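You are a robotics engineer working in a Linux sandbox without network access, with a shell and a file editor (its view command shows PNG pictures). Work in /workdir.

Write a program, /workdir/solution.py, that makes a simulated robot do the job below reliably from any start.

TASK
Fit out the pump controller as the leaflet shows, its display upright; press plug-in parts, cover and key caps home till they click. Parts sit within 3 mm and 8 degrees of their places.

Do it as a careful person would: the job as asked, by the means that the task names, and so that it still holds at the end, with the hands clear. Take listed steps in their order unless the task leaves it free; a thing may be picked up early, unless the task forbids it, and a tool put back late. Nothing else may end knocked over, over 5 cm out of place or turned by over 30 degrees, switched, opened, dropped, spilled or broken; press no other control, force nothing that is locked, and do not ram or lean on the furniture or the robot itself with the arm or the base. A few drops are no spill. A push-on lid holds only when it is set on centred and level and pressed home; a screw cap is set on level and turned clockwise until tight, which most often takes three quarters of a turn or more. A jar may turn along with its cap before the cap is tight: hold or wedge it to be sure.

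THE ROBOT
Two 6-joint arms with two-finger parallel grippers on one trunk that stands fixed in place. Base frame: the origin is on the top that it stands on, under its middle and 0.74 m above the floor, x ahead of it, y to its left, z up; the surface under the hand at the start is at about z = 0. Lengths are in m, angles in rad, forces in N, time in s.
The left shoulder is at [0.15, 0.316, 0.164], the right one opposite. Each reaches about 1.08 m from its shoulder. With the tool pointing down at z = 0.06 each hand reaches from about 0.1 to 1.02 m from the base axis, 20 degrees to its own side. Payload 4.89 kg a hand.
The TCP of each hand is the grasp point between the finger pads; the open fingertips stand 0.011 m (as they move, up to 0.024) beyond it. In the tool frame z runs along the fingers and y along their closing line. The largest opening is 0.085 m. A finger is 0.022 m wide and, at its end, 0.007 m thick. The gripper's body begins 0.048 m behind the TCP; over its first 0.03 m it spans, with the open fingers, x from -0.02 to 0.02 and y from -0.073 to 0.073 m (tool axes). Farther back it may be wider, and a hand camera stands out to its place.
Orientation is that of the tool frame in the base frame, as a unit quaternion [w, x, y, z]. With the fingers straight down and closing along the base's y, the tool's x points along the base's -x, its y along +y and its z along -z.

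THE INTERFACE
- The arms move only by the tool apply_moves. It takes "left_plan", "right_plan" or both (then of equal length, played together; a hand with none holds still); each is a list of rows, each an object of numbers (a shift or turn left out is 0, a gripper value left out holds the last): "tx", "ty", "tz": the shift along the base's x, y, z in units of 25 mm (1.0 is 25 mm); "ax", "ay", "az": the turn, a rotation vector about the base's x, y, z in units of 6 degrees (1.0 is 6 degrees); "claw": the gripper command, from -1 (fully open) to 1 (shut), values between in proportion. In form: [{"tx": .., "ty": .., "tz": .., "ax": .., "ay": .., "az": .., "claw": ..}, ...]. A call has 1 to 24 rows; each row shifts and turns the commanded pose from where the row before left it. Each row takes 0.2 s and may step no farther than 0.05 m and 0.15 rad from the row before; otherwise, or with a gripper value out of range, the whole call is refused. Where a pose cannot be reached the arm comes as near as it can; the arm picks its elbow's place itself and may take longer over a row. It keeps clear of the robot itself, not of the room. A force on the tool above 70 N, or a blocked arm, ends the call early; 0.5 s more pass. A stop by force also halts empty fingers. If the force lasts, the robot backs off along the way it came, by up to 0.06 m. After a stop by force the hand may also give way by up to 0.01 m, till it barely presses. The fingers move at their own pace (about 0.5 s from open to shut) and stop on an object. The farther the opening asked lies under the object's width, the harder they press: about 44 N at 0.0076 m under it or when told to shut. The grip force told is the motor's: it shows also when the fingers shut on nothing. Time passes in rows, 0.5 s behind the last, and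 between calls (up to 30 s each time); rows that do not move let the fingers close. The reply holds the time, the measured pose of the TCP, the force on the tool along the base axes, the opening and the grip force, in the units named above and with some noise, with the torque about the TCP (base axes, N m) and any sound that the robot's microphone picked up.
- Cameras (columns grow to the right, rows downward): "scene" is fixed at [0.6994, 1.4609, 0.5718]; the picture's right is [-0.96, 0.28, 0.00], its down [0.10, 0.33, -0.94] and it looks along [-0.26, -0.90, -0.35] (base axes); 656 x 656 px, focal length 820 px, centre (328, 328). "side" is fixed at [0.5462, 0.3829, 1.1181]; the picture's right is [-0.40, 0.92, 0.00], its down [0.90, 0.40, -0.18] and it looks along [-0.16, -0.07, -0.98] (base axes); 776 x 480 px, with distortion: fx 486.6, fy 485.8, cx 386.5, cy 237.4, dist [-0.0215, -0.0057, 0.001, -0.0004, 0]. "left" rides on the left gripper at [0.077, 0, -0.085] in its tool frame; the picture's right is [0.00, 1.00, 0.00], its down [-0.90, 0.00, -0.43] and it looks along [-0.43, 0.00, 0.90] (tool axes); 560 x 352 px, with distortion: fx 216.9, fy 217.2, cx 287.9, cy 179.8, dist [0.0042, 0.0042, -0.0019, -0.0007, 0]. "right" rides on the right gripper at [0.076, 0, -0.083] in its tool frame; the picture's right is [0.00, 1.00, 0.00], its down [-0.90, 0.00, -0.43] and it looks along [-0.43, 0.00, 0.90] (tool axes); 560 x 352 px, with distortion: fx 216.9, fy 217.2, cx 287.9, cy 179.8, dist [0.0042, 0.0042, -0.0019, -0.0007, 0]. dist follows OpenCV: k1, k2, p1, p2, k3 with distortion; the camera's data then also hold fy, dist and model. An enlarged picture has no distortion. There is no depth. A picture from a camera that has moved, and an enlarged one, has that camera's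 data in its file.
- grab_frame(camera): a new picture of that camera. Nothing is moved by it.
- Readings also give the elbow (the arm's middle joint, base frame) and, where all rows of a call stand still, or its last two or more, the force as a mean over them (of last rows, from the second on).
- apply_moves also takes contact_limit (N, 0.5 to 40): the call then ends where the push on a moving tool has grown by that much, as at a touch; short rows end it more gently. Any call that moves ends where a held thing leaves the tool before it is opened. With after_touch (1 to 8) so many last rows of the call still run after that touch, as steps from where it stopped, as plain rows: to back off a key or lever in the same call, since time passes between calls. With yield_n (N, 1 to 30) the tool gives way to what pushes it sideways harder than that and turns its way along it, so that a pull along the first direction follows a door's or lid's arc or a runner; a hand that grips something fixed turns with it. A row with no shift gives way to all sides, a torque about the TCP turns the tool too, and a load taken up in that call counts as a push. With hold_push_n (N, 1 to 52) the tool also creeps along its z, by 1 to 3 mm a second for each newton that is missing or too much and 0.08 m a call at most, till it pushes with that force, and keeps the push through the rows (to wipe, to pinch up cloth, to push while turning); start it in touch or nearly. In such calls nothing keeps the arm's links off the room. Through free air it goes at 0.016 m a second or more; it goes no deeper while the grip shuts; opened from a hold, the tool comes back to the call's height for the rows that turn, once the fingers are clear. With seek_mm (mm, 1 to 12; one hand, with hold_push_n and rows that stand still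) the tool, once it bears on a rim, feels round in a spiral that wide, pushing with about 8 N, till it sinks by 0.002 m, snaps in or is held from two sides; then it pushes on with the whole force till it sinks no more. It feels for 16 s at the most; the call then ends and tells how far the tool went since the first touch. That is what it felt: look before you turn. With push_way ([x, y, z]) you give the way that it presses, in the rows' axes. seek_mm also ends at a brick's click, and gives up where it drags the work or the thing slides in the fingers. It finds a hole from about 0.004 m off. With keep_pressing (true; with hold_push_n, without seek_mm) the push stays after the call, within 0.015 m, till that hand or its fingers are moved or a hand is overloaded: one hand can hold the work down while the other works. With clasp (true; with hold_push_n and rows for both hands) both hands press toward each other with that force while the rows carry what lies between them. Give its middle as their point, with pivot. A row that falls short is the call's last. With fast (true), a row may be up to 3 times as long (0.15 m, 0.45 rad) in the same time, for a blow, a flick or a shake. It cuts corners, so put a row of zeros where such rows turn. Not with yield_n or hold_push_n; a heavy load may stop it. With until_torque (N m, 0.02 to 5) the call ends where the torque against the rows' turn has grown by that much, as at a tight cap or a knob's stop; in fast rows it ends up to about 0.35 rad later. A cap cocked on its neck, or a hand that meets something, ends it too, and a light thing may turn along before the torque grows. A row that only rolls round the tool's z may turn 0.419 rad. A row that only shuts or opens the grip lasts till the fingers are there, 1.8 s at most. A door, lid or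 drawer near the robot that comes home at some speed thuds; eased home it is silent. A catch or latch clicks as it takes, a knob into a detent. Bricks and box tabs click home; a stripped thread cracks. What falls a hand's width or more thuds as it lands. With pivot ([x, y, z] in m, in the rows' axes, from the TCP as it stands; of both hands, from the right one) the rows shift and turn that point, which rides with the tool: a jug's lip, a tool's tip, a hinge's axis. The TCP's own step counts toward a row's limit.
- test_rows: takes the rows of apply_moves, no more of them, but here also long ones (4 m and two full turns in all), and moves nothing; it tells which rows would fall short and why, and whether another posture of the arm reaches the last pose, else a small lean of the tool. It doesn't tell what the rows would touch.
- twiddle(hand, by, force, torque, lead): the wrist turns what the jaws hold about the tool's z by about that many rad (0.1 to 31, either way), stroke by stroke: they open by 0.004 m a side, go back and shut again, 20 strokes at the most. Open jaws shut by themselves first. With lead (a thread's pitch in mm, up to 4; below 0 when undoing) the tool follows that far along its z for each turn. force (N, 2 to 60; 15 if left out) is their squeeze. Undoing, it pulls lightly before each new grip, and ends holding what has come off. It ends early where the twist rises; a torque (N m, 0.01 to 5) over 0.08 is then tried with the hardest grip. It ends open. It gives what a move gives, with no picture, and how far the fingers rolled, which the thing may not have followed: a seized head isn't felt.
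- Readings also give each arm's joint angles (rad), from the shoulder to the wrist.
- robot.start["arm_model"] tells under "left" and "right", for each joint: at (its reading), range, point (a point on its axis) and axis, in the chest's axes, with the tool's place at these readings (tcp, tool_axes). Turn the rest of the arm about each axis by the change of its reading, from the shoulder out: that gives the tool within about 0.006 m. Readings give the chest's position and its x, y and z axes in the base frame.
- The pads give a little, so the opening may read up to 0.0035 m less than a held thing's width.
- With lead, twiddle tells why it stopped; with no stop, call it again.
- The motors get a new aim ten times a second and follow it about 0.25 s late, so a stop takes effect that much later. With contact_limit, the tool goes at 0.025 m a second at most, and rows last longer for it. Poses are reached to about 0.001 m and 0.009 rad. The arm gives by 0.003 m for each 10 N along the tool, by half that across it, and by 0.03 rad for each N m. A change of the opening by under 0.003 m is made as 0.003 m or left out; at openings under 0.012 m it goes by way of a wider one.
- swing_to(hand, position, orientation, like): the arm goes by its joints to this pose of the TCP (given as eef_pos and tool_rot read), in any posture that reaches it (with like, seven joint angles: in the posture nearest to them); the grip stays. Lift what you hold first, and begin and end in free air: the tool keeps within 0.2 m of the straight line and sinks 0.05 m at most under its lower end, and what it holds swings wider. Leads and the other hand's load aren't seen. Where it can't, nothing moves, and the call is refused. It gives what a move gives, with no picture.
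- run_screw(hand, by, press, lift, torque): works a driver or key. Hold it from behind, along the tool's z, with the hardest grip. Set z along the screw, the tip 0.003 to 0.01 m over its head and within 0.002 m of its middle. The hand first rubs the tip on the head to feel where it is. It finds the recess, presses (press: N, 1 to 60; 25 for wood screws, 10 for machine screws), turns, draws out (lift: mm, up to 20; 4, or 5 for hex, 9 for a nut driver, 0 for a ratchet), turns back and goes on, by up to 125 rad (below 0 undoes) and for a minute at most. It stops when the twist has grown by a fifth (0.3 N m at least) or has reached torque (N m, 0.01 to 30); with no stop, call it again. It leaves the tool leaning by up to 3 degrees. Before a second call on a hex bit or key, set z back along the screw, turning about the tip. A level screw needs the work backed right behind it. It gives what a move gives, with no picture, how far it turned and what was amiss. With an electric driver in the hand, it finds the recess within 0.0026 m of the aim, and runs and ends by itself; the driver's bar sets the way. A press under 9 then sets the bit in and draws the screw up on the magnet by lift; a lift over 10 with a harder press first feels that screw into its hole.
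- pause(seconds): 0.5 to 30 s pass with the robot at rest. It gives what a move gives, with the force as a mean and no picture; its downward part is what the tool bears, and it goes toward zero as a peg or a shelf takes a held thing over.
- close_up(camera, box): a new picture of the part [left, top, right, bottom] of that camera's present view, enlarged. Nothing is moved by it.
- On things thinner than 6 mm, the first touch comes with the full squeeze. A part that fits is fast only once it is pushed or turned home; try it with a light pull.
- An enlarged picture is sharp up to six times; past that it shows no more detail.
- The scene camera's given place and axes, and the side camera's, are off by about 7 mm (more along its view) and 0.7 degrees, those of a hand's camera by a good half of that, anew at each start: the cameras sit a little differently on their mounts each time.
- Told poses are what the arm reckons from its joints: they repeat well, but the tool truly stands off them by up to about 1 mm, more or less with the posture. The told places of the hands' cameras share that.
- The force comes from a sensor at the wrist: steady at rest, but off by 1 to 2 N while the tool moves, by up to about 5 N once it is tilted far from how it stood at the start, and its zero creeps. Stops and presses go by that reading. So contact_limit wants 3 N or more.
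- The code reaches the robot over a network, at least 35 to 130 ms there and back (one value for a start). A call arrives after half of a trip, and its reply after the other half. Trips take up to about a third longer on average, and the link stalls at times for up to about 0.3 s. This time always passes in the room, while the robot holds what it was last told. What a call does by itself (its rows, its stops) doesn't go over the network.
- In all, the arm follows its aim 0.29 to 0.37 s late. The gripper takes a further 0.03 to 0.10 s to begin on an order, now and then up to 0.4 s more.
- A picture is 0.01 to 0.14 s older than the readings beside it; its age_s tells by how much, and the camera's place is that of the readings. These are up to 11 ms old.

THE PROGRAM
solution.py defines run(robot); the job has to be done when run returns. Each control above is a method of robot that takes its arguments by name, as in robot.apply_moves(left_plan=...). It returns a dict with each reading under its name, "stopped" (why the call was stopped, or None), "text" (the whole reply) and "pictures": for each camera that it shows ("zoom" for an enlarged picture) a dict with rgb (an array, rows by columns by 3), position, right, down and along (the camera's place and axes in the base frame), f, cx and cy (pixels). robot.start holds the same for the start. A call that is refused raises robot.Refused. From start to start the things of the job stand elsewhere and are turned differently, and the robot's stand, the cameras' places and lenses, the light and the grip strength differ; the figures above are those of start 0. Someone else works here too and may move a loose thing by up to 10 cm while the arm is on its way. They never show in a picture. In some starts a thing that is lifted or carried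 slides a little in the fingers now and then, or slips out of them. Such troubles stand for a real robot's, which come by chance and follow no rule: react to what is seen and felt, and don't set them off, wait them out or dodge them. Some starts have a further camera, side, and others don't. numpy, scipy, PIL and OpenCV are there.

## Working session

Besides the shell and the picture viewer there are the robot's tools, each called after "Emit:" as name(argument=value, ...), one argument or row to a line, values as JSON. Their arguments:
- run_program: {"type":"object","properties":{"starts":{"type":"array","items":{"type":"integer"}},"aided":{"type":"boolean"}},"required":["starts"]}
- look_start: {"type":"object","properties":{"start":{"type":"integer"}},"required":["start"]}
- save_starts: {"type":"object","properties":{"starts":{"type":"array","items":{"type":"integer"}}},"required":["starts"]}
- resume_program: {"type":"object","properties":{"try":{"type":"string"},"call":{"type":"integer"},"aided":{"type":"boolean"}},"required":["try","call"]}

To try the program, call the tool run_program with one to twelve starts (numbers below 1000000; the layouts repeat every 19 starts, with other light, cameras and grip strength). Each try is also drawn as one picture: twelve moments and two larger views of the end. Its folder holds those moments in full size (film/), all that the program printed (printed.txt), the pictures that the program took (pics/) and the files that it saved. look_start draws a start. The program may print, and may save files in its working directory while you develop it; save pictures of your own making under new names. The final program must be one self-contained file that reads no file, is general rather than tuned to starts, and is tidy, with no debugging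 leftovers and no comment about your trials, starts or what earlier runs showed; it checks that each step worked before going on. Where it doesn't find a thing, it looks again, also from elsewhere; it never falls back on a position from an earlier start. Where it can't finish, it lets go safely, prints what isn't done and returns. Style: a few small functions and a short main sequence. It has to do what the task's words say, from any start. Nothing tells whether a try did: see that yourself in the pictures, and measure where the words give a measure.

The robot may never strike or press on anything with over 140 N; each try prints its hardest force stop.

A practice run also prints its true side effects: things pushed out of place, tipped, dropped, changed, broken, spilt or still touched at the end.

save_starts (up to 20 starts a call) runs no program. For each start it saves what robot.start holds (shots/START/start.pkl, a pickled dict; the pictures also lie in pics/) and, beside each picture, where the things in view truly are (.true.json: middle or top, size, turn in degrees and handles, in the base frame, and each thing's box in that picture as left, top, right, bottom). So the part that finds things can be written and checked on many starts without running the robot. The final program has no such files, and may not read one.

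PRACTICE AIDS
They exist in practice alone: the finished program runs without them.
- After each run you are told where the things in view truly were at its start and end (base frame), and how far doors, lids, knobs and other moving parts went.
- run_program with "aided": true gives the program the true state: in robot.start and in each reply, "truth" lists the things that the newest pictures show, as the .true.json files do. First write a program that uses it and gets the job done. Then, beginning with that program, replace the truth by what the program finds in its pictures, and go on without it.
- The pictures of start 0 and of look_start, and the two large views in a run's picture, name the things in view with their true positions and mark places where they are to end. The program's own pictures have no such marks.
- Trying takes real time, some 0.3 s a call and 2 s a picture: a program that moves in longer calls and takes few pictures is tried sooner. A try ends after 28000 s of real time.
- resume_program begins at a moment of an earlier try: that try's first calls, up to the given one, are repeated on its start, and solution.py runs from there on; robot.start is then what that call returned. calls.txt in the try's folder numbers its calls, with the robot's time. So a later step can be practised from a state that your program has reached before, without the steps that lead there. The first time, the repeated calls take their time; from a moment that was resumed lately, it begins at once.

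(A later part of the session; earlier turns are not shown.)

```bash
cd /workdir; cat src/d_arm.py src/e_bench.py
```

```text
# ---------------------------------------------------------------- the arms

DOWN = turn(Y, 180)
CAMERA_BODY = np.array([80, 0, -97])  # in the tool's frame
MIDDLE = np.array([400, 0, 0])  # of the bench, between the arms
ALOFT = 110  # with the TCP this high, hand and load pass over all loose things


class Mishap(Exception):
    """A step did not go as planned; another try may."""


def fingertip(opening):
    """How far the fingertips stand beyond the TCP."""
    return np.sqrt(57.5 ** 2 - (opening / 2 - 5.7) ** 2) - 33


def gripper(opening):
    """Its shape in the tool's frame: body, linkage and fingers."""
    tip = fingertip(opening)
    solids = [rod(0, 0, 80, -200, -72), block(-45, 0, 22, 34, -112, -72)]
    for width, share, back, front in [(126, 0.26, 104, 70), (96, 0.64, 70, 58), (74, 0.88, 58, 46)]:
        solids.append(block(0, 0, 39, width + share * opening, tip - back, tip - front))
    for side, (width, thickness, back, front) in product((-1, 1), [(22, 7, 38, 0), (16, 12, 38, 7), (30, 26, 46, 36)]):
        solids.append(block(0, side * (opening + thickness) / 2, width, thickness, tip - back, tip - front))
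    return Shape(solids)


@cache
def gripper_skin(opening):
    return gripper(opening).skin(15)


class Camera:
    """A hand camera: its told place on the tool, the correction to that, and the mat's colour in its pictures."""

    def __init__(self, picture, tool):
        axes = Rotation.from_matrix(np.column_stack([picture["right"], picture["down"], picture["along"]]))
        self.on_tool = inv(tool) @ frame(1000 * np.asarray(picture["position"]), axes.as_matrix())
        self.lens, self.mount, self.mat = picture, np.eye(4), None


class Arm:
    """One arm: its readings, where its links lie for a pose of the tool, and its moves."""

    UPPER, FORE, SHOULDER, OFFSET, KNUCKLE, WRIST = 425, 392, 138, 134, 100, 242
    RADII = np.array([75, 64] + [62] * 5 + [58] + [46] * 6 + [46] * 4 + [22])
    NEAR_BASE = 7  # so many of these balls make up the base and the upper arm

    def __init__(self, robot, side):
        self.robot, self.side, self.sense = robot, side, 1 if side == "left" else -1
        self.base = 1000 * np.add(robot.start["arm_model"][side]["point"][0], robot.start["chest position"])
        self.read(robot.start)
        self.camera = Camera(robot.start["pictures"][side], self.pose)
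        self.aim = self.pose  # the commanded pose
        self.held = None  # pose of the part in the fingers, in the tool's frame

    def read(self, reply):
        w, x, y, z = reply[f"{self.side}_tool_rot"]
        self.pose = frame(1000 * np.array(reply[f"{self.side}_eef_pos"]), Rotation.from_quat([x, y, z, w]).as_matrix())
        self.opening = 1000 * reply[f"{self.side}_width"]
        self.heard_click = any(sound in str(reply.get("heard")) for sound in ("snap", "click"))

    def bearing(self, point):
        return np.degrees(np.arctan2(point[1] - self.base[1], point[0] - self.base[0]))

    def stance(self, bearing, radius, height):
        """The tool pointing down at that place round the arm's base, its camera toward the base."""
        return shift(*self.base[:2], height) @ turn(Z, bearing) @ shift(x=radius) @ DOWN

    def plane(self, positions, pointing):
        """For tool positions and directions: the wrist's middle, the normal of the arm's plane, the wrist's axis."""
        wrist = positions - self.WRIST * pointing
        out = wrist - self.base
        heading = np.arctan2(out[:, 1], out[:, 0]) + self.sense * np.arcsin(
            self.OFFSET / np.maximum(norm(out[:, :2], axis=1), self.OFFSET))
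        normal = Y * np.cos(heading)[:, None] - X * np.sin(heading)[:, None]
        return wrist, normal, unit(np.cross(pointing, normal))

    def rolls(self, tools):
        """The last joint's angle."""
        axis = self.plane(tools[:, :3, 3], tools[:, :3, 2])[2]
        return np.degrees(np.arctan2((axis * tools[:, :3, 1]).sum(1), -(axis * tools[:, :3, 0]).sum(1)))

    def links(self, tools):
        """Centres of the balls that stand for the links, and whether the joints allow each pose."""
        wrist, normal, axis = self.plane(tools[:, :3, 3], tools[:, :3, 2])
        aside, knuckle = -self.sense * normal, wrist - self.KNUCKLE * axis
        end = knuckle - self.OFFSET * aside - self.base
        span = norm(end, axis=1, keepdims=True)
        along = (self.UPPER ** 2 - self.FORE ** 2 + span ** 2) / (2 * span)
        rise = np.sqrt(np.maximum(self.UPPER ** 2 - along ** 2, 0))
        elbow, base = self.base + (along * end + rise * np.cross(end, normal)) / span, self.base + 0 * end
        balls = [base * (1, 1, 0.3), base, *(np.linspace(base, elbow, 5) + self.SHOULDER * aside),
                 *np.linspace(elbow, base + end, 7), *np.linspace(base + end, knuckle, 3)[1:], wrist,
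                 wrist + 60 * tools[:, :3, 2], (tools @ [*CAMERA_BODY, 1])[:, :3]]
        allowed = (span[:, 0] > 150) & (span[:, 0] < self.UPPER + self.FORE - 15) & (np.abs(self.rolls(tools)) < 168)
        return np.stack(balls, 1), allowed & (norm((wrist - self.base)[:, :2], axis=1) > self.OFFSET + 30)

    def distance(self, points, tool=None):
        """How far the points are from this arm and its hand."""
        tool = self.pose if tool is None else tool
        balls = np.vstack([self.links(tool[None])[0][0], place(tool, np.outer([-110, -50, 0], Z))])
        return (cdist(points.reshape(-1, 3), balls) - [*self.RADII, 55, 75, 50]).min(1).reshape(points.shape[:-1])

    def room(self, tools, opening, obstacles, spare=0, load=np.empty((0, 3))):
        """For each pose, the least gap from the arm, its hand and its load to the obstacles, margins taken off."""
        tools, skin = np.array(tools), gripper_skin(round(opening))
        margins = np.maximum(np.clip(0.12 * (fingertip(opening) - skin[:, 2]), 1, 10), spare)
        margins = np.concatenate([margins, np.full(len(load), spare), self.RADII[self.NEAR_BASE:] + 10])
        hand = np.vstack([skin, load]) @ tools[:, :3, :3].transpose(0, 2, 1) + tools[:, None, :3, 3]
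        balls, allowed = self.links(tools)
        points = np.concatenate([hand, balls[:, self.NEAR_BASE:]], axis=1)
        gaps = np.min([points[..., 2] + 2] + [obstacle.distance(points) for obstacle in obstacles], axis=0) - margins
        front = np.concatenate([hand[:, ::5], balls[:, -1:]], axis=1)
        own = norm(front[:, :, None] - balls[:, None, :-5], axis=3) - self.RADII[:-5] - 25
        return np.where(allowed, np.minimum(gaps.min(1), own.min((1, 2))), -np.inf)

    def swing(self, a, b):
        """Poses from a to b that go round the arm's base and roll the wrist within its range."""
        ends = np.array([a, b])
        out = ends[:, :3, 3] - self.base
        ends = np.column_stack([np.arctan2(out[:, 1], out[:, 0]), norm(out[:, :2], axis=1), ends[:, 2, 3],
                                np.radians(self.rolls(ends)), ends[:, :3, 2]])

        def poses(count):
            bearing, radius, height, roll, *pointing = np.linspace(*ends, count + 1).T[..., None]
            positions = self.base * (1, 1, 0) + radius * (X * np.cos(bearing) + Y * np.sin(bearing)) + height * Z
            pointing = unit(np.hstack(pointing))
            back = -self.plane(positions, pointing)[2]
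            sideways = back * np.cos(roll) + np.cross(pointing, back) * np.sin(roll)
            return [frame(p, np.column_stack([x, np.cross(z, x), z])) for p, x, z in zip(positions, sideways, pointing)]

        steps = [step_between(*pair) for pair in pairwise(poses(4))]
        return poses(int(4 * max(max(norm(move) / 44, norm(spin) / 7.5) for move, spin in steps)) + 1)[1:]

    def detours(self, start, end):
        """Ways round an obstacle, as poses to go by: with the arm drawn in, or turned toward the open middle."""
        def drawn_in(point):
            return self.stance(self.bearing(point), 420, 0)

        def turned(tool):
            angle = np.clip(self.bearing(MIDDLE) - self.bearing(tool[:3, 3]), -30, 30)
            return frame(self.base) @ turn(Z, angle) @ frame(-self.base) @ tool

        return [[], [drawn_in(start[:3, 3])], [drawn_in(end[:3, 3])], [drawn_in(MIDDLE)], [turned(start), turned(end)],
                [turned(start), drawn_in(MIDDLE), turned(end)]]

    def crossing(self, start, end, room):
        """A clear way from start to end: up, across, down."""
        squeezed = min(room([start])[0] - 1, 0)
        for height in dict.fromkeys(max(start[2, 3], end[2, 3], least) for least in (ALOFT, 170, 260, 380, 75, 0)):
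            ways = [[shift(z=height - pose[2, 3]) @ pose for pose in (start, *by, end)] for by in self.detours(start, end)]
            up, down = line(start, ways[0][0]), line(ways[0][-1], end)
            for corners in ways if room(up).min() > squeezed and room(down).min() > 0 else ():
                if room(corners, spare=12).min() > 0:
                    across = [pose for pair in pairwise(corners) for pose in self.swing(*pair)]
                    if room(across, spare=12).min() > 0:
                        return up + across + down

    def route(self, start, end, room):
        """A clear way from start to end, with a slant at both ends if they lie in tight places."""
        def way_out(tool):
            ways = [line(tool, frame(aside) @ tool, 12) for aside in ring(70 * Z, 130, 12)]
            return max(ways, key=lambda way: (min(room(way).min(), 0), room(way[-1:])[0]))

        if room([end])[0] <= 0:
            return None
        if way := self.crossing(start, end, room):
            return way
        out, back = way_out(start), way_out(end)[::-1]
        way = room(out + back).min() > min(room([start])[0], 0) and self.crossing(out[-1], back[0], room)
        return out[3::4] + way + back[::4] + [end] if way else None

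    def rows(self, poses):
        steps = [step_between(*pair) for pair in pairwise([self.aim, *poses])]
        return [dict(zip(("tx", "ty", "tz", "ax", "ay", "az"), np.round([*move / 25, *spin / 6], 5).tolist()))
                for move, spin in steps]

    def accepts(self, poses):
        """Whether the robot itself finds that it can go through these poses."""
        picked = [poses[k] for k in np.unique(np.linspace(0, len(poses) - 1, 24).round().astype(int))]
        return not self.robot.test_rows(**{f"{self.side}_plan": self.rows(picked)}).get(f"{self.side} hand would fall short")

    def send(self, poses, claw=(), **options):
        """Play one row for each pose; tells why they were stopped, if they were."""
        for first in range(0, len(poses), 24):
            rows = [row | dict(claw) for row in self.rows(poses[first:first + 24])]
            try:
                reply = self.robot.apply_moves(**{f"{self.side}_plan": rows}, **options)
            except self.robot.Refused as refusal:
                raise Mishap(str(refusal)) from refusal
            self.read(reply)
            self.aim = self.pose if reply["stopped"] else poses[first:first + 24][-1]
            if reply["stopped"]:
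                return reply["stopped"]

    def follow(self, poses):
        """Go through the poses, and make up for what is missing at the last one."""
        for _ in range(2):
            poses = [pose for pair in pairwise([self.aim, *poses]) for pose in line(*pair, 49, 8.5)]
            if stop := self.send(poses + poses[-1:]):
                raise Mishap(stop)
            if is_near(self.pose, poses[-1], 3, 1.5):
                return
            self.aim, poses = self.pose, poses[-1:]
        raise Mishap("the arm fell short")

    def feel(self, goal, force, pace=4):
        """Go straight toward the goal until something is touched; tells whether it was."""
        return bool(self.send(line(self.aim, goal, pace), contact_limit=force))

    def press(self, force, **options):
        """Push along the fingers with that force; tells whether something clicked."""
        self.send([self.aim] * 10, hold_push_n=force, **options)
        return self.heard_click

    def grip(self, opening):
        self.send([self.aim], claw={"claw": float(np.clip(1 - opening / 42.5, -1, 1))})


# ---------------------------------------------------------------- finding things

OPEN = 85
SURE = 0.75  # likeness at which a thing counts as seen


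class Bench:
    """What the robot knows of its workplace. The arm that does the fitting comes first."""

    def __init__(self, robot):
        self.robot, self.arms = robot, [Arm(robot, "left"), Arm(robot, "right")]
        self.housing, self.furnishings, self.parts = housing(), furnishings(), parts_in_order()
        self.things = [self.housing, *self.furnishings, *self.parts]
        self.mast, self.wall = Thing("mast", MAST, pose=np.eye(4)), Thing("wall", BACK_WALL)

    def known(self, but=None):
        return [thing for thing in (self.mast, self.wall, *self.things) if thing.pose is not None and thing is not but]

    def other(self, arm):
        return self.arms[1 - self.arms.index(arm)]

    def obstacles(self, arm, but=None):
        return self.known(but) + [self.other(arm)]

    def sight(self, arm, tool):
        """What the arm's camera takes in with the tool at that pose."""
        blinds = [(gripper(arm.opening), tool)] + [(ARM_BASE, shift(*each.base[:2])) for each in self.arms]
        blinds += [(thing.shape, thing.pose) for thing in self.known()]
        return Sight(arm.camera, tool @ arm.camera.on_tool, arm.camera.lens, blinds)

    def landmark(self):
        """What shows where the housing is: itself, or its cover once that is on."""
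        return next((part for part in self.parts if part.name == "cover" and part.is_fitted), self.housing)

    def put_housing(self, pose):
        for thing in [self.housing, self.wall] + [part for part in self.parts if part.is_fitted]:
            thing.pose = levelled(pose) @ thing.seat

    def look(self, arm, point=None, span=np.inf):
        """A picture with the point in its middle, about span high there; the whole view if none is given."""
        sight = self.sight(arm, arm.pose)
        box = sight.box(np.zeros(3) if point is None else point, span)
        view = View(sight, self.robot.close_up(camera=arm.side, box=box)["pictures"]["zoom"])
        if arm.camera.mat is None:
            arm.camera.mat = view.mat_colour()
        return view

    def way(self, arm, goal, opening, part=None):
        """A clear way to the goal that the robot accepts, if there is one; part is what the hand carries."""
        load = place(arm.held, part.shape.skin(part.shape.size.max() / 8)) if part else np.empty((0, 3))
        way = arm.route(arm.pose, goal, partial(arm.room, opening=opening, obstacles=self.obstacles(arm, part), load=load))
        return way if way and arm.accepts(way) else None

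    def go(self, arm, goal, part=None):
        """Bring the hand to the goal if there is a clear way, coming down by feel; tells whether there was."""
        way = self.way(arm, goal, arm.opening, part)
        if way:
            descent = max((k + 1 for k, pose in enumerate(way) if pose[2, 3] > ALOFT - 1), default=len(way))
            arm.follow(way[:descent])
            if arm.send(way[descent:], contact_limit=6):
                raise Mishap("something is in the way")
        return bool(way)


def make_way(bench, worker):
    """Fold the other arm up where it least hinders this one from working round the housing."""
    arm = bench.other(worker)
    lanes = np.linspace(worker.base, ring(bench.housing.centre(), 350, 12), 5) * (1, 1, 0)
    lanes = np.vstack([lanes + height * Z for height in (100, 300, 500)])
    stances = [arm.stance(bearing, 330, height) for bearing in range(-105, 106, 15) for height in (400, 560)]
    stances = [tool for tool in stances if arm.room([tool], OPEN, bench.obstacles(arm), 60)[0] > 0]
    for stance in sorted(stances, key=lambda tool: np.exp(-arm.distance(lanes, tool) / 80).sum()):
        if is_near(arm.pose, stance, 20, 5) or bench.go(arm, stance):
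            return


def lookouts(arm, point, distance):
    """Four poses over the point, or as near as the arm comes, with the wrist rolled by quarter turns."""
    stance = arm.stance(arm.bearing(point), np.clip(norm((point - arm.base)[:2]), 300, 800), point[2] + distance)
    poses = [stance @ turn(Z, roll - 15 * arm.sense) for roll in (-135, -45, 45, 135)]
    return sorted(poses, key=lambda pose: abs(np.diff(arm.rolls(np.array([arm.pose, pose])))[0]))


def on_top(bench, view, spots):
    """Where the lines of sight to these spots come down on the housing, a holder or the cover."""
    rays = np.linspace(view.eye, spots, 200, axis=1)
    supports = [thing for thing in bench.known() if 100 < thing.shape.size.max() < 300]
    is_close = np.min([thing.distance(rays) for thing in supports], axis=0) < 4
    return rays[np.arange(len(rays)), is_close.argmax(1)][is_close.any(1)]


def identify(bench, arm, things, spot, level, rests, slack):
    """Give its pose to the one of these things that is seen at the spot, if any is."""
    view = bench.look(arm, spot, max(thing.span for thing in things))
    found = [(*recognise(view, thing, spot, thing.span / 6, [shift(z=level) @ rest for rest in thing.rests[:rests]], slack),
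              thing) for thing in things]
    pose, score, thing = max(found, key=score_of)
    if score > SURE:
        thing.pose = pose


def scan(bench, arm, things, rests=2, slack=RESTING, raised=False):
    """Look for those of the things that are missing, from where the hand is; raised, on top of others too."""
    wide = bench.look(arm)
    for thing in sorted((thing for thing in things if thing.pose is None), key=lambda thing: -thing.shape.size.prod()):
        wide.blinds = bench.sight(arm, arm.pose).blinds
        spots = likely_spots(wide, thing) if thing.pose is None else np.empty((0, 3))
        is_bare = wide.shows(wide.at_height(spots, 3))
        places = [(spot, 0) for spot in spots[is_bare][:4]]
        places += [(spot, spot[2] - 6) for spot in on_top(bench, wide, spots[~is_bare])[:4]] if raised else []
        for spot, level in places:
            rivals = [other for other in things if other.pose is None and set(other.colours) & set(thing.colours)
                      and 0.5 < other.span / thing.span < 2]
            if thing.pose is None:
                identify(bench, arm, rivals, spot, level, rests, slack)


def look_for(bench, arm, things, centre, stops=16, **options):
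    """Scan from over the centre, then from places round it, until none of the things is missing."""
    centre = centre * (1, 1, 0)
    stands = lookouts(arm, centre, 300)
    stands += [lookouts(arm, point, 300)[k] for k in (0, 2) for point in ring(centre, 230, 6)]
    for stand in stands[:stops]:
        if any(thing.pose is None for thing in things) and bench.go(arm, stand):
            scan(bench, arm, things, **options)


def find_housing(bench):
    for arm in bench.arms:
        arm.grip(0)
        arm.follow([shift(z=400 - arm.pose[2, 3]) @ arm.pose])
        bench.go(arm, arm.stance(arm.bearing(arm.pose[:3, 3]), 360, 400))
    for roll, arm in product((0, 90, -90), bench.arms):
        if bench.go(arm, arm.stance(arm.bearing(arm.pose[:3, 3]), 360, 400) @ turn(Z, roll)):
            scan(bench, arm, [bench.housing], slack=LEVEL)
        if bench.housing.pose is not None:
            return bench.put_housing(bench.housing.pose)
    raise Mishap("the housing is nowhere to be seen")


def solve_mount(told, seen):
    """The camera's mount with which the housing's poses in the camera, at these told poses of it, agree best."""
    corners = np.array(list(product((-50, 50), (-35, 35), [30])))

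    def misfit(guess):
        cameras = told @ frame(guess[:3]) @ turn(guess[3:6])
        points = np.array([place(pose, corners) for pose in cameras @ seen])
        errors = points - place(levelled(told[0] @ seen[0]) @ shift(*guess[6:8]) @ turn(Z, guess[8]), corners)
        sight = unit(points - cameras[:, None, :3, 3])
        errors -= 0.7 * sight * (errors * sight).sum(2, keepdims=True)
        return np.append(errors, guess[:6] * np.repeat([0.08, 0.8], 3))

    best = least_squares(misfit, np.zeros(9), loss="soft_l1", f_scale=0.4).x
    return frame(best[:3]) @ turn(best[3:6])


def calibrate(bench, arm):
    """Correct the hand camera's mount, so that the housing is seen in one place from near and far on all sides."""
    mark, told, seen = bench.housing, [], []
    for distance, aside in ((190, 70), (65, 0)):
        for k, stand in enumerate(lookouts(arm, mark.centre(), distance)):
            if not bench.go(arm, stand @ shift(y=aside * (-1) ** k)):
                continue
            view = bench.look(arm, mark.centre(), 190)
            pose, score = recognise(view, mark, mark.centre(), 25, mark.rests, LEVEL)
            if score > SURE:
                told.append(view.told)
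                seen.append(inv(view.pose) @ fit([view], mark.shape, pose, LEVEL, 1.5))
                arm.camera.mount = solve_mount(np.array(told), np.array(seen))
                bench.put_housing(view.pose @ seen[-1])
    if len(seen) < 3 and arm is bench.arms[0]:
        raise Mishap("the housing is not seen well enough")
    arm.camera.mat = bench.look(arm).mat_colour()


def find_parts(bench, arm):
    """Look afresh for all the parts that are still to be fitted."""
    loose = [part for part in bench.parts if not part.is_fitted]
    for part in loose:
        part.pose = None
    look_for(bench, arm, loose, bench.housing.centre(), stops=10)
    look_for(bench, arm, loose, bench.housing.centre(), stops=4, rests=6, slack=LOOSE, raised=True)


def survey(bench):
    """Find the housing, give the work to the nearer arm, and find all that lies about."""
    find_housing(bench)
    bench.arms.sort(key=lambda arm: norm(arm.base - bench.housing.centre()))
    for arm in reversed(bench.arms):
        make_way(bench, arm)
        calibrate(bench, arm)
    bench.furnishings[0].headings = heading_of(bench.housing.pose) + np.arange(-30, 31, 2.5)  # the leaflet faces the work
    look_for(bench, bench.arms[0], bench.furnishings, bench.housing.centre())
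    find_parts(bench, bench.arms[0])


def meeting_point(views, points):
    """Where the views' lines of sight through these points come nearest to each other."""
    sights = [unit(point - view.eye) for view, point in zip(views, points)]
    squeezes = [np.eye(3) - 0.999 * np.outer(sight, sight) for sight in sights]
    return np.linalg.solve(sum(squeezes), sum(squeeze @ point for squeeze, point in zip(squeezes, points)))


def close_views(bench, arm, part):
    """Up to two near pictures of the part's place from different sides, with its sign in view if that can be."""
    views, centre = [], part.centre()
    arm.grip(0)
    rings = [(0, ALOFT), (80, ALOFT), (150, 130), (0, 260), (200, 260)]
    stands = [pose @ shift(x=25) for aside, height in rings
              for point in ring(centre * (1, 1, 0), aside, 8 if aside else 1) for pose in lookouts(arm, point, height)]
    sights = [(stand, bench.sight(arm, stand)) for stand in stands]
    if part.sign:
        sights.sort(key=lambda pair: all(facing(pair[1], part, pose) < 0.5 for pose in (part.pose, part.pose @ part.sign[-1])))
    for stand, sight in sights:
        is_new = all(unit(sight.eye - centre) @ unit(view.eye - centre) < np.cos(np.radians(30)) for view in views)
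        if is_new and sight.shows(sight.edges(part.shape, part.pose)[0], part.shape).mean() > 0.6 and bench.go(arm, stand):
            views.append(bench.look(arm, centre, part.span))
        if len(views) == 2:
            break
    return views


def triangulate(views, part, rest):
    """The pose that suits all the views best, beginning from that rest, and how well it does."""
    shape = part.shape
    found = [recognise(view, part, part.centre(), part.span / 6, [rest], LOOSE)[0] for view in views]
    middle = meeting_point(views, [place(pose, shape.middle) for pose in found])
    guesses = [frame(middle - place(pose, shape.middle)) @ pose for pose in found]
    poses = [oriented(views, part, fit(views, shape, guess, LOOSE, 3)) for guess in guesses]
    return max(((pose, np.mean([likeness(view, part, pose) for view in views])) for pose in poses), key=score_of)


def locate(bench, arm, part):
    """Measure the part's pose from close by; tells whether it is still about where it was."""
    views = close_views(bench, arm, part)
    if len(views) < 2:
        return True
    pose, score = triangulate(views, part, shift(*-part.centre()[:2]) @ part.pose)
    if score < 0.9:
        pose, score = max([(pose, score)] + [triangulate(views, part, rest) for rest in part.rests], key=score_of)
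    if score < SURE:
        return False
    rest, middle = part.nearest_rest(pose), frame(part.shape.middle)
    flat = levelled(pose @ inv(rest)) @ rest
    part.pose = flat if is_near(flat @ middle, pose @ middle, 2.5, 5) else pose
    return True
```

```bash
cd /workdir; cat src/f_job.py
```

```text
# ---------------------------------------------------------------- choosing grips and places

BACK = 45  # how far behind its grip the hand stops for a last look
LIFT = 25
STEEPEST = 56  # how far the hand may lean
LEANS = (10, 0, -10, 20, -20, 28, -28, 35, -35, 44, -44)  # from halfway between a part's two upward ways

Grip = namedtuple("Grip", "hand width opening")  # hand: the tool's pose in the part's frame
Plan = namedtuple("Plan", "grip goal")  # goal: the part's seated pose in the housing, or its rest on the bench


def grip_at(tips, closing, pointing, width, gap):
    axes = np.column_stack([np.cross(closing, pointing), closing, pointing])
    return Grip(frame(tips - fingertip(width) * pointing, axes), width, width + gap)


def top_grips(part, pose, gap):
    """The grips by which the part is pressed in, if it stands on its foot."""
    return [grip_at(part.hold * Z, heading[:3, 0], -Z, part.jaw, gap) for heading in part.turns if pose[2, 2] > 0.9]


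def side_grips(part, pose, rest, gap, aside):
    """The grips by which the part can be taken at that pose and put down in that rest, the least leaning first."""
    shape, ups, rests = part.shape, np.array([pose[2, :3], rest[2, :3]]), (part.nearest_rest(pose), rest)
    across = [heading[:3, 1] for heading in part.turns[:len(part.turns) // 2]] if part.is_round else [Y, X]
    for lean, closing, side in product(LEANS, across + [Z], (1, -1)):
        width = shape.size[0] if part.is_round and closing[2] == 0 else shape.size @ np.abs(closing)
        down = -ups.sum(0) + closing * (ups.sum(0) @ closing)
        if np.abs(ups @ closing).max() > 0.15 or norm(down) < 1 or width + gap > OPEN:
            continue
        pointing = turn(side * closing, lean)[:3, :3] @ unit(down)
        tips = shape.middle + 5 * pointing + aside * np.cross(closing, pointing)
        for up, each in zip(ups, rests):
            tips = tips + up * max(2 + 11 * norm(np.cross(up, pointing)) - place(each, tips)[2], 0)
        grip = grip_at(tips, side * closing, pointing, width, gap)
        if all(-tool[2, 2] > np.cos(np.radians(STEEPEST)) and place(tool, CAMERA_BODY)[2] > 33 for tool in rests @ grip.hand):
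            yield grip


def onward_rests(part, pose):
    """The rests that are a quarter turn nearer to standing on its foot."""
    return part.rests[:1] if pose[2, 2] > -0.7 else part.lying


def hand_room(bench, arm, part, tool, opening):
    """The least gap round the hand at that pose and on its way in along the fingers."""
    tools = [tool @ shift(z=-distance) for distance in np.linspace(0, BACK, 4)] + [shift(z=LIFT) @ tool]
    return arm.room(tools, opening, bench.known(part)).min()


def choose(bench, arm, part, plans):
    """The first of the plans whose grip the arm can get to; untried grips with room to spare come first."""
    rated = []
    for plan in plans:
        tool = part.pose @ plan.grip.hand
        room = hand_room(bench, arm, part, tool, plan.grip.opening)
        if room > 0:
            rated.append((sum(is_near(tool, tried, 15, 25) for tried in part.tried), -min(room // 1, 3), tool, plan))
    for *_, tool, plan in sorted(rated, key=itemgetter(0, 1)):
        if all(bench.way(arm, goal, plan.grip.opening) for goal in (tool @ shift(z=-BACK), shift(z=LIFT) @ tool)):
            return plan
    return None


def is_handy(bench, part, pose):
    """Whether the fitting arm could go on with the part if it lay at that pose, with room to spare."""
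    arm = bench.arms[0]
    home = arm.stance(arm.bearing(bench.housing.centre()), 420, 200)
    grips = top_grips(part, pose, 25) or (
        grip for rest in onward_rests(part, pose) for grip in side_grips(part, pose, rest, 25, 0))
    for grip in grips:
        tool, room = pose @ grip.hand, partial(arm.room, opening=grip.opening, obstacles=bench.known(part))
        nearby = [frame(aside) @ tool for aside in ring(Z, 8, 4)]
        if (room(nearby).min() > 0 and hand_room(bench, arm, part, tool, grip.opening) > 0
                and arm.crossing(home, tool @ shift(z=-BACK), room, [])):
            return True
    return False


def wrist_strain(arm, tool):
    return abs(arm.rolls(tool[None])[0]) / 180


def seating_plan(bench, arm, part):
    """A grip from above and the seated pose to go with it, with the most room for the fingers at the seat."""
    @cache
    def room_at_seat(heading):
        tool = bench.housing.pose @ part.seat @ turn(Z, heading) @ top_grips(part, part.seat, 0)[0].hand
        return min(np.floor(hand_room(bench, arm, part, tool, part.jaw + 5)), 3) - wrist_strain(arm, tool)

    rated = []
    for grip in top_grips(part, part.pose, 12) + top_grips(part, part.pose, 5):
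        rooms = [(room_at_seat(round(heading_of(twin @ grip.hand @ turn(Z, 90))) % 360), twin) for twin in part.twins]
        room, twin = max(rooms, key=itemgetter(0))
        rated.append((room + grip.opening / 100 - wrist_strain(arm, part.pose @ grip.hand), room, Plan(grip, part.seat @ twin)))
    return choose(bench, arm, part, [plan for _, room, plan in sorted(rated, key=itemgetter(0), reverse=True) if room > -2])


def carrying_plan(bench, arm, part):
    """A grip and the rest in which the part is put down with it; nearer to upright if that can be."""
    for rests in (onward_rests(part, part.pose), [part.nearest_rest(part.pose)], part.lying):
        plans = []
        for (gap, aside), rest in product([(12, 0), (5, 0), (5, 6), (5, -6)], rests):
            grips = top_grips(part, part.pose, gap) if rest[2, 2] > 0.9 and not aside else []
            plans += [Plan(grip, rest) for grip in (*grips, *side_grips(part, part.pose, rest, gap, aside))]
        if plan := choose(bench, arm, part, plans):
            return plan
    return None


def free_spots(bench, arm, part):
    """Places on bare mat within the fitting arm's reach, the roomiest and nearest first."""
    centre = bench.housing.centre() * (1, 1, 0)
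    spots = np.array([spot for radius in range(130, 400, 30) for spot in ring(centre, radius, 36)])
    gaps = np.min([thing.distance(spots + 5 * Z) for thing in bench.obstacles(arm, part)], axis=0)
    gaps -= norm(part.shape.size) / 2
    reach = norm((spots - bench.arms[0].base)[:, :2], axis=1)
    costs = norm(spots - centre, axis=1) + norm(spots - arm.pose[:3, 3], axis=1) / 2 - 3 * np.minimum(gaps, 60)
    costs += np.random.default_rng().uniform(0, 30, len(spots))
    usable = (gaps > 20) & (reach > 330) & (reach < 720) & (spots[:, 0] > 100)
    return spots[usable][np.argsort(costs[usable])][:60]


def free_places(bench, arm, part, rest):
    """Poses in that rest at which the held part can be put down and taken further."""
    for spot in free_spots(bench, arm, part):
        poses = [frame(spot) @ turn(Z, heading) @ rest for heading in range(0, 360, 30)]
        for pose in sorted(poses, key=lambda pose: wrist_strain(arm, pose @ inv(arm.held))):
            if hand_room(bench, arm, part, shift(z=2) @ pose @ inv(arm.held), arm.opening + 30) > 0 and is_handy(bench, part, pose):
                yield pose


# ---------------------------------------------------------------- handling parts

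def take(bench, arm, part, grip):
    """Check the part from just behind the grip, close the fingers on it and lift it."""
    if not bench.go(arm, part.pose @ grip.hand @ shift(z=-BACK)):
        raise Mishap("there is no clear way to it")
    arm.grip(grip.opening)
    view = bench.look(arm, part.centre(), part.span)
    seen = fit([view], part.shape, part.pose, RESTING / (3, 3, 1, 1, 1, 2), 3)
    part.pose = oriented([view], part, seen)
    if part.pose is not seen or agreement(view, part.shape, seen, 0.15) < 0.6:
        raise Mishap("it does not lie as expected")
    tool = part.pose @ grip.hand
    part.tried.append(tool)
    arm.follow([tool @ shift(z=10 - BACK)])
    if arm.feel(tool, 5):
        raise Mishap("the fingers met something")
    arm.grip(0)
    if abs(arm.opening - grip.width) > 3.5:
        arm.grip(grip.opening)
        raise Mishap("the fingers missed it")
    arm.held = inv(arm.pose) @ part.pose
    arm.held[1, 3] -= place(arm.held, part.shape.middle)[1]
    arm.follow([shift(z=LIFT) @ arm.pose])


def check_hold(bench, arm, part):
    """See how far the part has sunk or swung in the fingers; tells whether it was seen there."""
    if arm.opening < 4:
        raise Mishap("it has slipped out")
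    view = bench.look(arm, place(arm.pose @ arm.held, part.shape.middle), part.span)
    part.pose, tips, found = arm.pose @ arm.held, arm.pose @ shift(z=fingertip(arm.opening) - 4), []
    for sunk, swung in product((0, 5, -5, -10), (0, 12, -12)):
        guess = shift(z=-sunk) @ tips @ turn(Y, swung) @ inv(tips) @ part.pose
        pose = fit([view], part.shape, guess, HELD * (1, 1, 1, 1 if swung else 0.03, 1, 1), 3, view.pose[:3, :3])
        doubt = 0.02 * norm(place(pose, part.shape.middle) - place(guess, part.shape.middle)) + 0.06 * bool(sunk) + 0.1 * bool(swung)
        found.append((pose, agreement(view, part.shape, pose, 0.1) - doubt))
    pose, score = max(found, key=score_of)
    if score > 0.6:
        part.pose, arm.held = pose, inv(arm.pose) @ pose
    return score > 0.6


def let_go(arm, part, gap):
    part.pose, arm.held = arm.pose @ arm.held, None
    arm.grip(arm.opening + gap)
    arm.follow([arm.pose @ shift(z=-BACK)])


def put_down(bench, arm, part, rest):
    """Set the held part down by feel on a free place, or else where it was taken."""
    for pose in chain(islice(free_places(bench, arm, part, rest), 40), [part.tried[-1] @ arm.held]):
        if bench.go(arm, shift(z=LIFT) @ pose @ inv(arm.held), part):
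            break
    else:
        raise Mishap("there is no room to put it down")
    check_hold(bench, arm, part)
    tool = pose @ inv(arm.held)
    arm.follow([shift(z=LIFT - 5) @ tool])
    if arm.feel(shift(z=9) @ tool, 4) or not arm.feel(shift(z=-14) @ tool, 3, pace=1):
        raise Mishap("it did not come down on the mat")
    let_go(arm, part, 12)


def measure_housing(bench, arm):
    """Bring the housing's pose up to date, since it has play in its jig."""
    mark = bench.landmark()
    view = bench.look(arm, mark.centre(), 170)
    bench.put_housing(fit([view], mark.shape, mark.pose, np.array([1, 1, 0.3, 0.1, 0.1, 0.5]), 2) @ inv(mark.seat))


def entry_height(bench, part, seat):
    """How far over its seat the part is clear of the housing and all that is in it."""
    skin = place(bench.housing.pose @ seat, part.shape.skin(part.shape.size.max() / 15))
    return next(rise for rise in range(100)
                if min(thing.distance(skin + rise * Z).min() for thing in bench.known(part)) > 0.5)


def standing_proud(bench, arm, part, seat):
    """How far the picture shows the part over its seat; None if it is not in its socket."""
    measure_housing(bench, arm)
    part.pose = bench.housing.pose @ seat
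    view = bench.look(arm, part.centre(), part.span)
    poses = [fit([view], part.shape, shift(z=rise) @ part.pose, np.array([0.15, 0.15, 3, 0.5, 0.5, 0.5]), 2) for rise in (0, 4, 8)]
    pose = max(poses, key=lambda pose: agreement(view, part.shape, pose, 0.1))
    return pose[2, 3] - seat[2, 3] if agreement(view, part.shape, pose, 0.1) > 0.6 else None


def line_up(bench, arm, part, seat):
    """Bring the held part to just over the mouth of its seat; gives the tool's pose for the part seated."""
    entry = entry_height(bench, part, seat)
    if not bench.go(arm, shift(z=entry + 14) @ bench.housing.pose @ seat @ inv(arm.held), part):
        raise Mishap("there is no clear way to its seat")
    is_seen = check_hold(bench, arm, part)
    if not is_seen or arm.held[2, 2] > -0.99 or fingertip(arm.opening) - place(arm.held, part.shape.high * Z)[2] < 3:
        raise Mishap("it has slid in the fingers")
    measure_housing(bench, arm)
    tool = bench.housing.pose @ seat @ inv(arm.held)
    for rise in (6, 2):
        arm.follow([shift(z=entry + rise) @ tool])
    return tool


def push_in(bench, arm, part, seat):
    """Feel the held part into its seat and press; tells whether it clicked."""
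    for _ in range(3):
        arm.feel(line_up(bench, arm, part, seat), 5, pace=2)
        if arm.heard_click or arm.press(33 if part.clicks else 10, seek_mm=3):
            return True
        if check_hold(bench, arm, part) and part.pose[2, 3] < seat[2, 3] + 2:
            return False
        arm.follow([shift(z=LIFT) @ arm.pose])
    raise Mishap("it does not go into its seat")


def press_on_top(bench, arm, part):
    """Press the part down with the shut fingertips."""
    arm.grip(0)
    top = frame(place(part.pose, part.shape.high * Z) + fingertip(0) * Z, arm.pose[:3, :3])
    arm.follow([shift(z=10) @ top])
    arm.feel(shift(z=-4) @ top, 5, pace=2)
    arm.press(45)
    arm.follow([shift(z=20) @ top])


def press_in(bench, arm, part, seat):
    """Press the held part home, let go, and see that it sits there."""
    has_clicked = push_in(bench, arm, part, seat)
    let_go(arm, part, 5)
    if part.clicks and not has_clicked:
        press_on_top(bench, arm, part)
    proud = standing_proud(bench, arm, part, seat)
    if not has_clicked and (proud is None or proud > 2):
        raise Mishap("it is not home")
    part.is_fitted = True


# ---------------------------------------------------------------- the job

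def find(bench, part):
    """Measure where the part is; if it is not where it was, search near there, then everywhere with both hands."""
    fitter, centre = bench.arms[0], bench.housing.centre()
    last = centre if part.pose is None else part.centre()
    if part.pose is not None and locate(bench, fitter, part):
        return
    alike = [other for other in bench.parts if not other.is_fitted and set(other.colours) & set(part.colours)]
    for arm, things, spot, stops in [(fitter, [part], last, 4)] + [(arm, alike, centre, 16) for arm in bench.arms]:
        for thing in things:
            thing.pose = None
        make_way(bench, arm)
        look_for(bench, arm, things, spot, stops, rests=6, slack=LOOSE, raised=True)
        make_way(bench, fitter)
        if part.pose is not None and locate(bench, fitter, part):
            return
    part.pose = None
    raise Mishap("it is nowhere to be seen")


def move_over(bench, part):
    """Put the part down on a free place, upright if that can be; the second arm fetches what the first cannot."""
    arm = bench.arms[0]
    plan = carrying_plan(bench, arm, part)
    if not plan:
        arm = bench.arms[1]
        make_way(bench, arm)
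        plan = locate(bench, arm, part) and carrying_plan(bench, arm, part)
    if not plan:
        raise Mishap("neither hand can get at it")
    take(bench, arm, part, plan.grip)
    put_down(bench, arm, part, plan.goal)
    make_way(bench, bench.arms[0])


def free_hands(bench, part):
    """After a mishap: back off, put down what is still held, and give the room back to the fitting arm."""
    for arm in bench.arms:
        if arm.held is not None and arm.opening < 4:
            part.pose, arm.held = arm.pose @ arm.held, None
        if arm.held is None and arm.pose[2, 3] < 130:
            arm.follow([arm.pose @ shift(z=-BACK)])
        elif arm.held is not None:
            arm.follow([shift(z=LIFT) @ arm.pose])
            check_hold(bench, arm, part)
            put_down(bench, arm, part, part.nearest_rest(part.pose))
    make_way(bench, bench.arms[0])


def fit_part(bench, part):
    arm = bench.arms[0]
    for _ in range(5):
        find(bench, part)
        if plan := seating_plan(bench, arm, part):
            take(bench, arm, part, plan.grip)
            return press_in(bench, arm, part, plan.goal)
        move_over(bench, part)
    raise Mishap("it cannot be taken from above")


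def persist(bench, part, tries=10):
    """Fit the part, beginning afresh after each mishap, and looking round again when they keep coming."""
    for count in range(tries):
        try:
            if count:
                free_hands(bench, part)
            if count % 3 == 2:
                find_parts(bench, bench.arms[0])
            return fit_part(bench, part)
        except Mishap as mishap:
            print(f"{part.name}: {mishap}")
    free_hands(bench, part)
    raise Mishap(f"the {part.name} could not be fitted")


def withdraw(bench):
    """Let go of whatever is still held and take both hands clear."""
    for arm in bench.arms:
        with suppress(Mishap):
            if arm.held is not None:
                arm.feel(shift(z=-arm.pose[2, 3]) @ arm.pose, 4)
                arm.grip(arm.opening + 12)
            arm.follow([shift(z=max(150 - arm.pose[2, 3], 0)) @ arm.pose])


def run(robot):
    bench = Bench(robot)
    try:
        survey(bench)
        for part in bench.parts:
            persist(bench, part)
    except Mishap as mishap:
        print(f"Stopped: {mishap}. Not done: {', '.join(part.name for part in bench.parts if not part.is_fitted)}.")
    withdraw(bench)
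```

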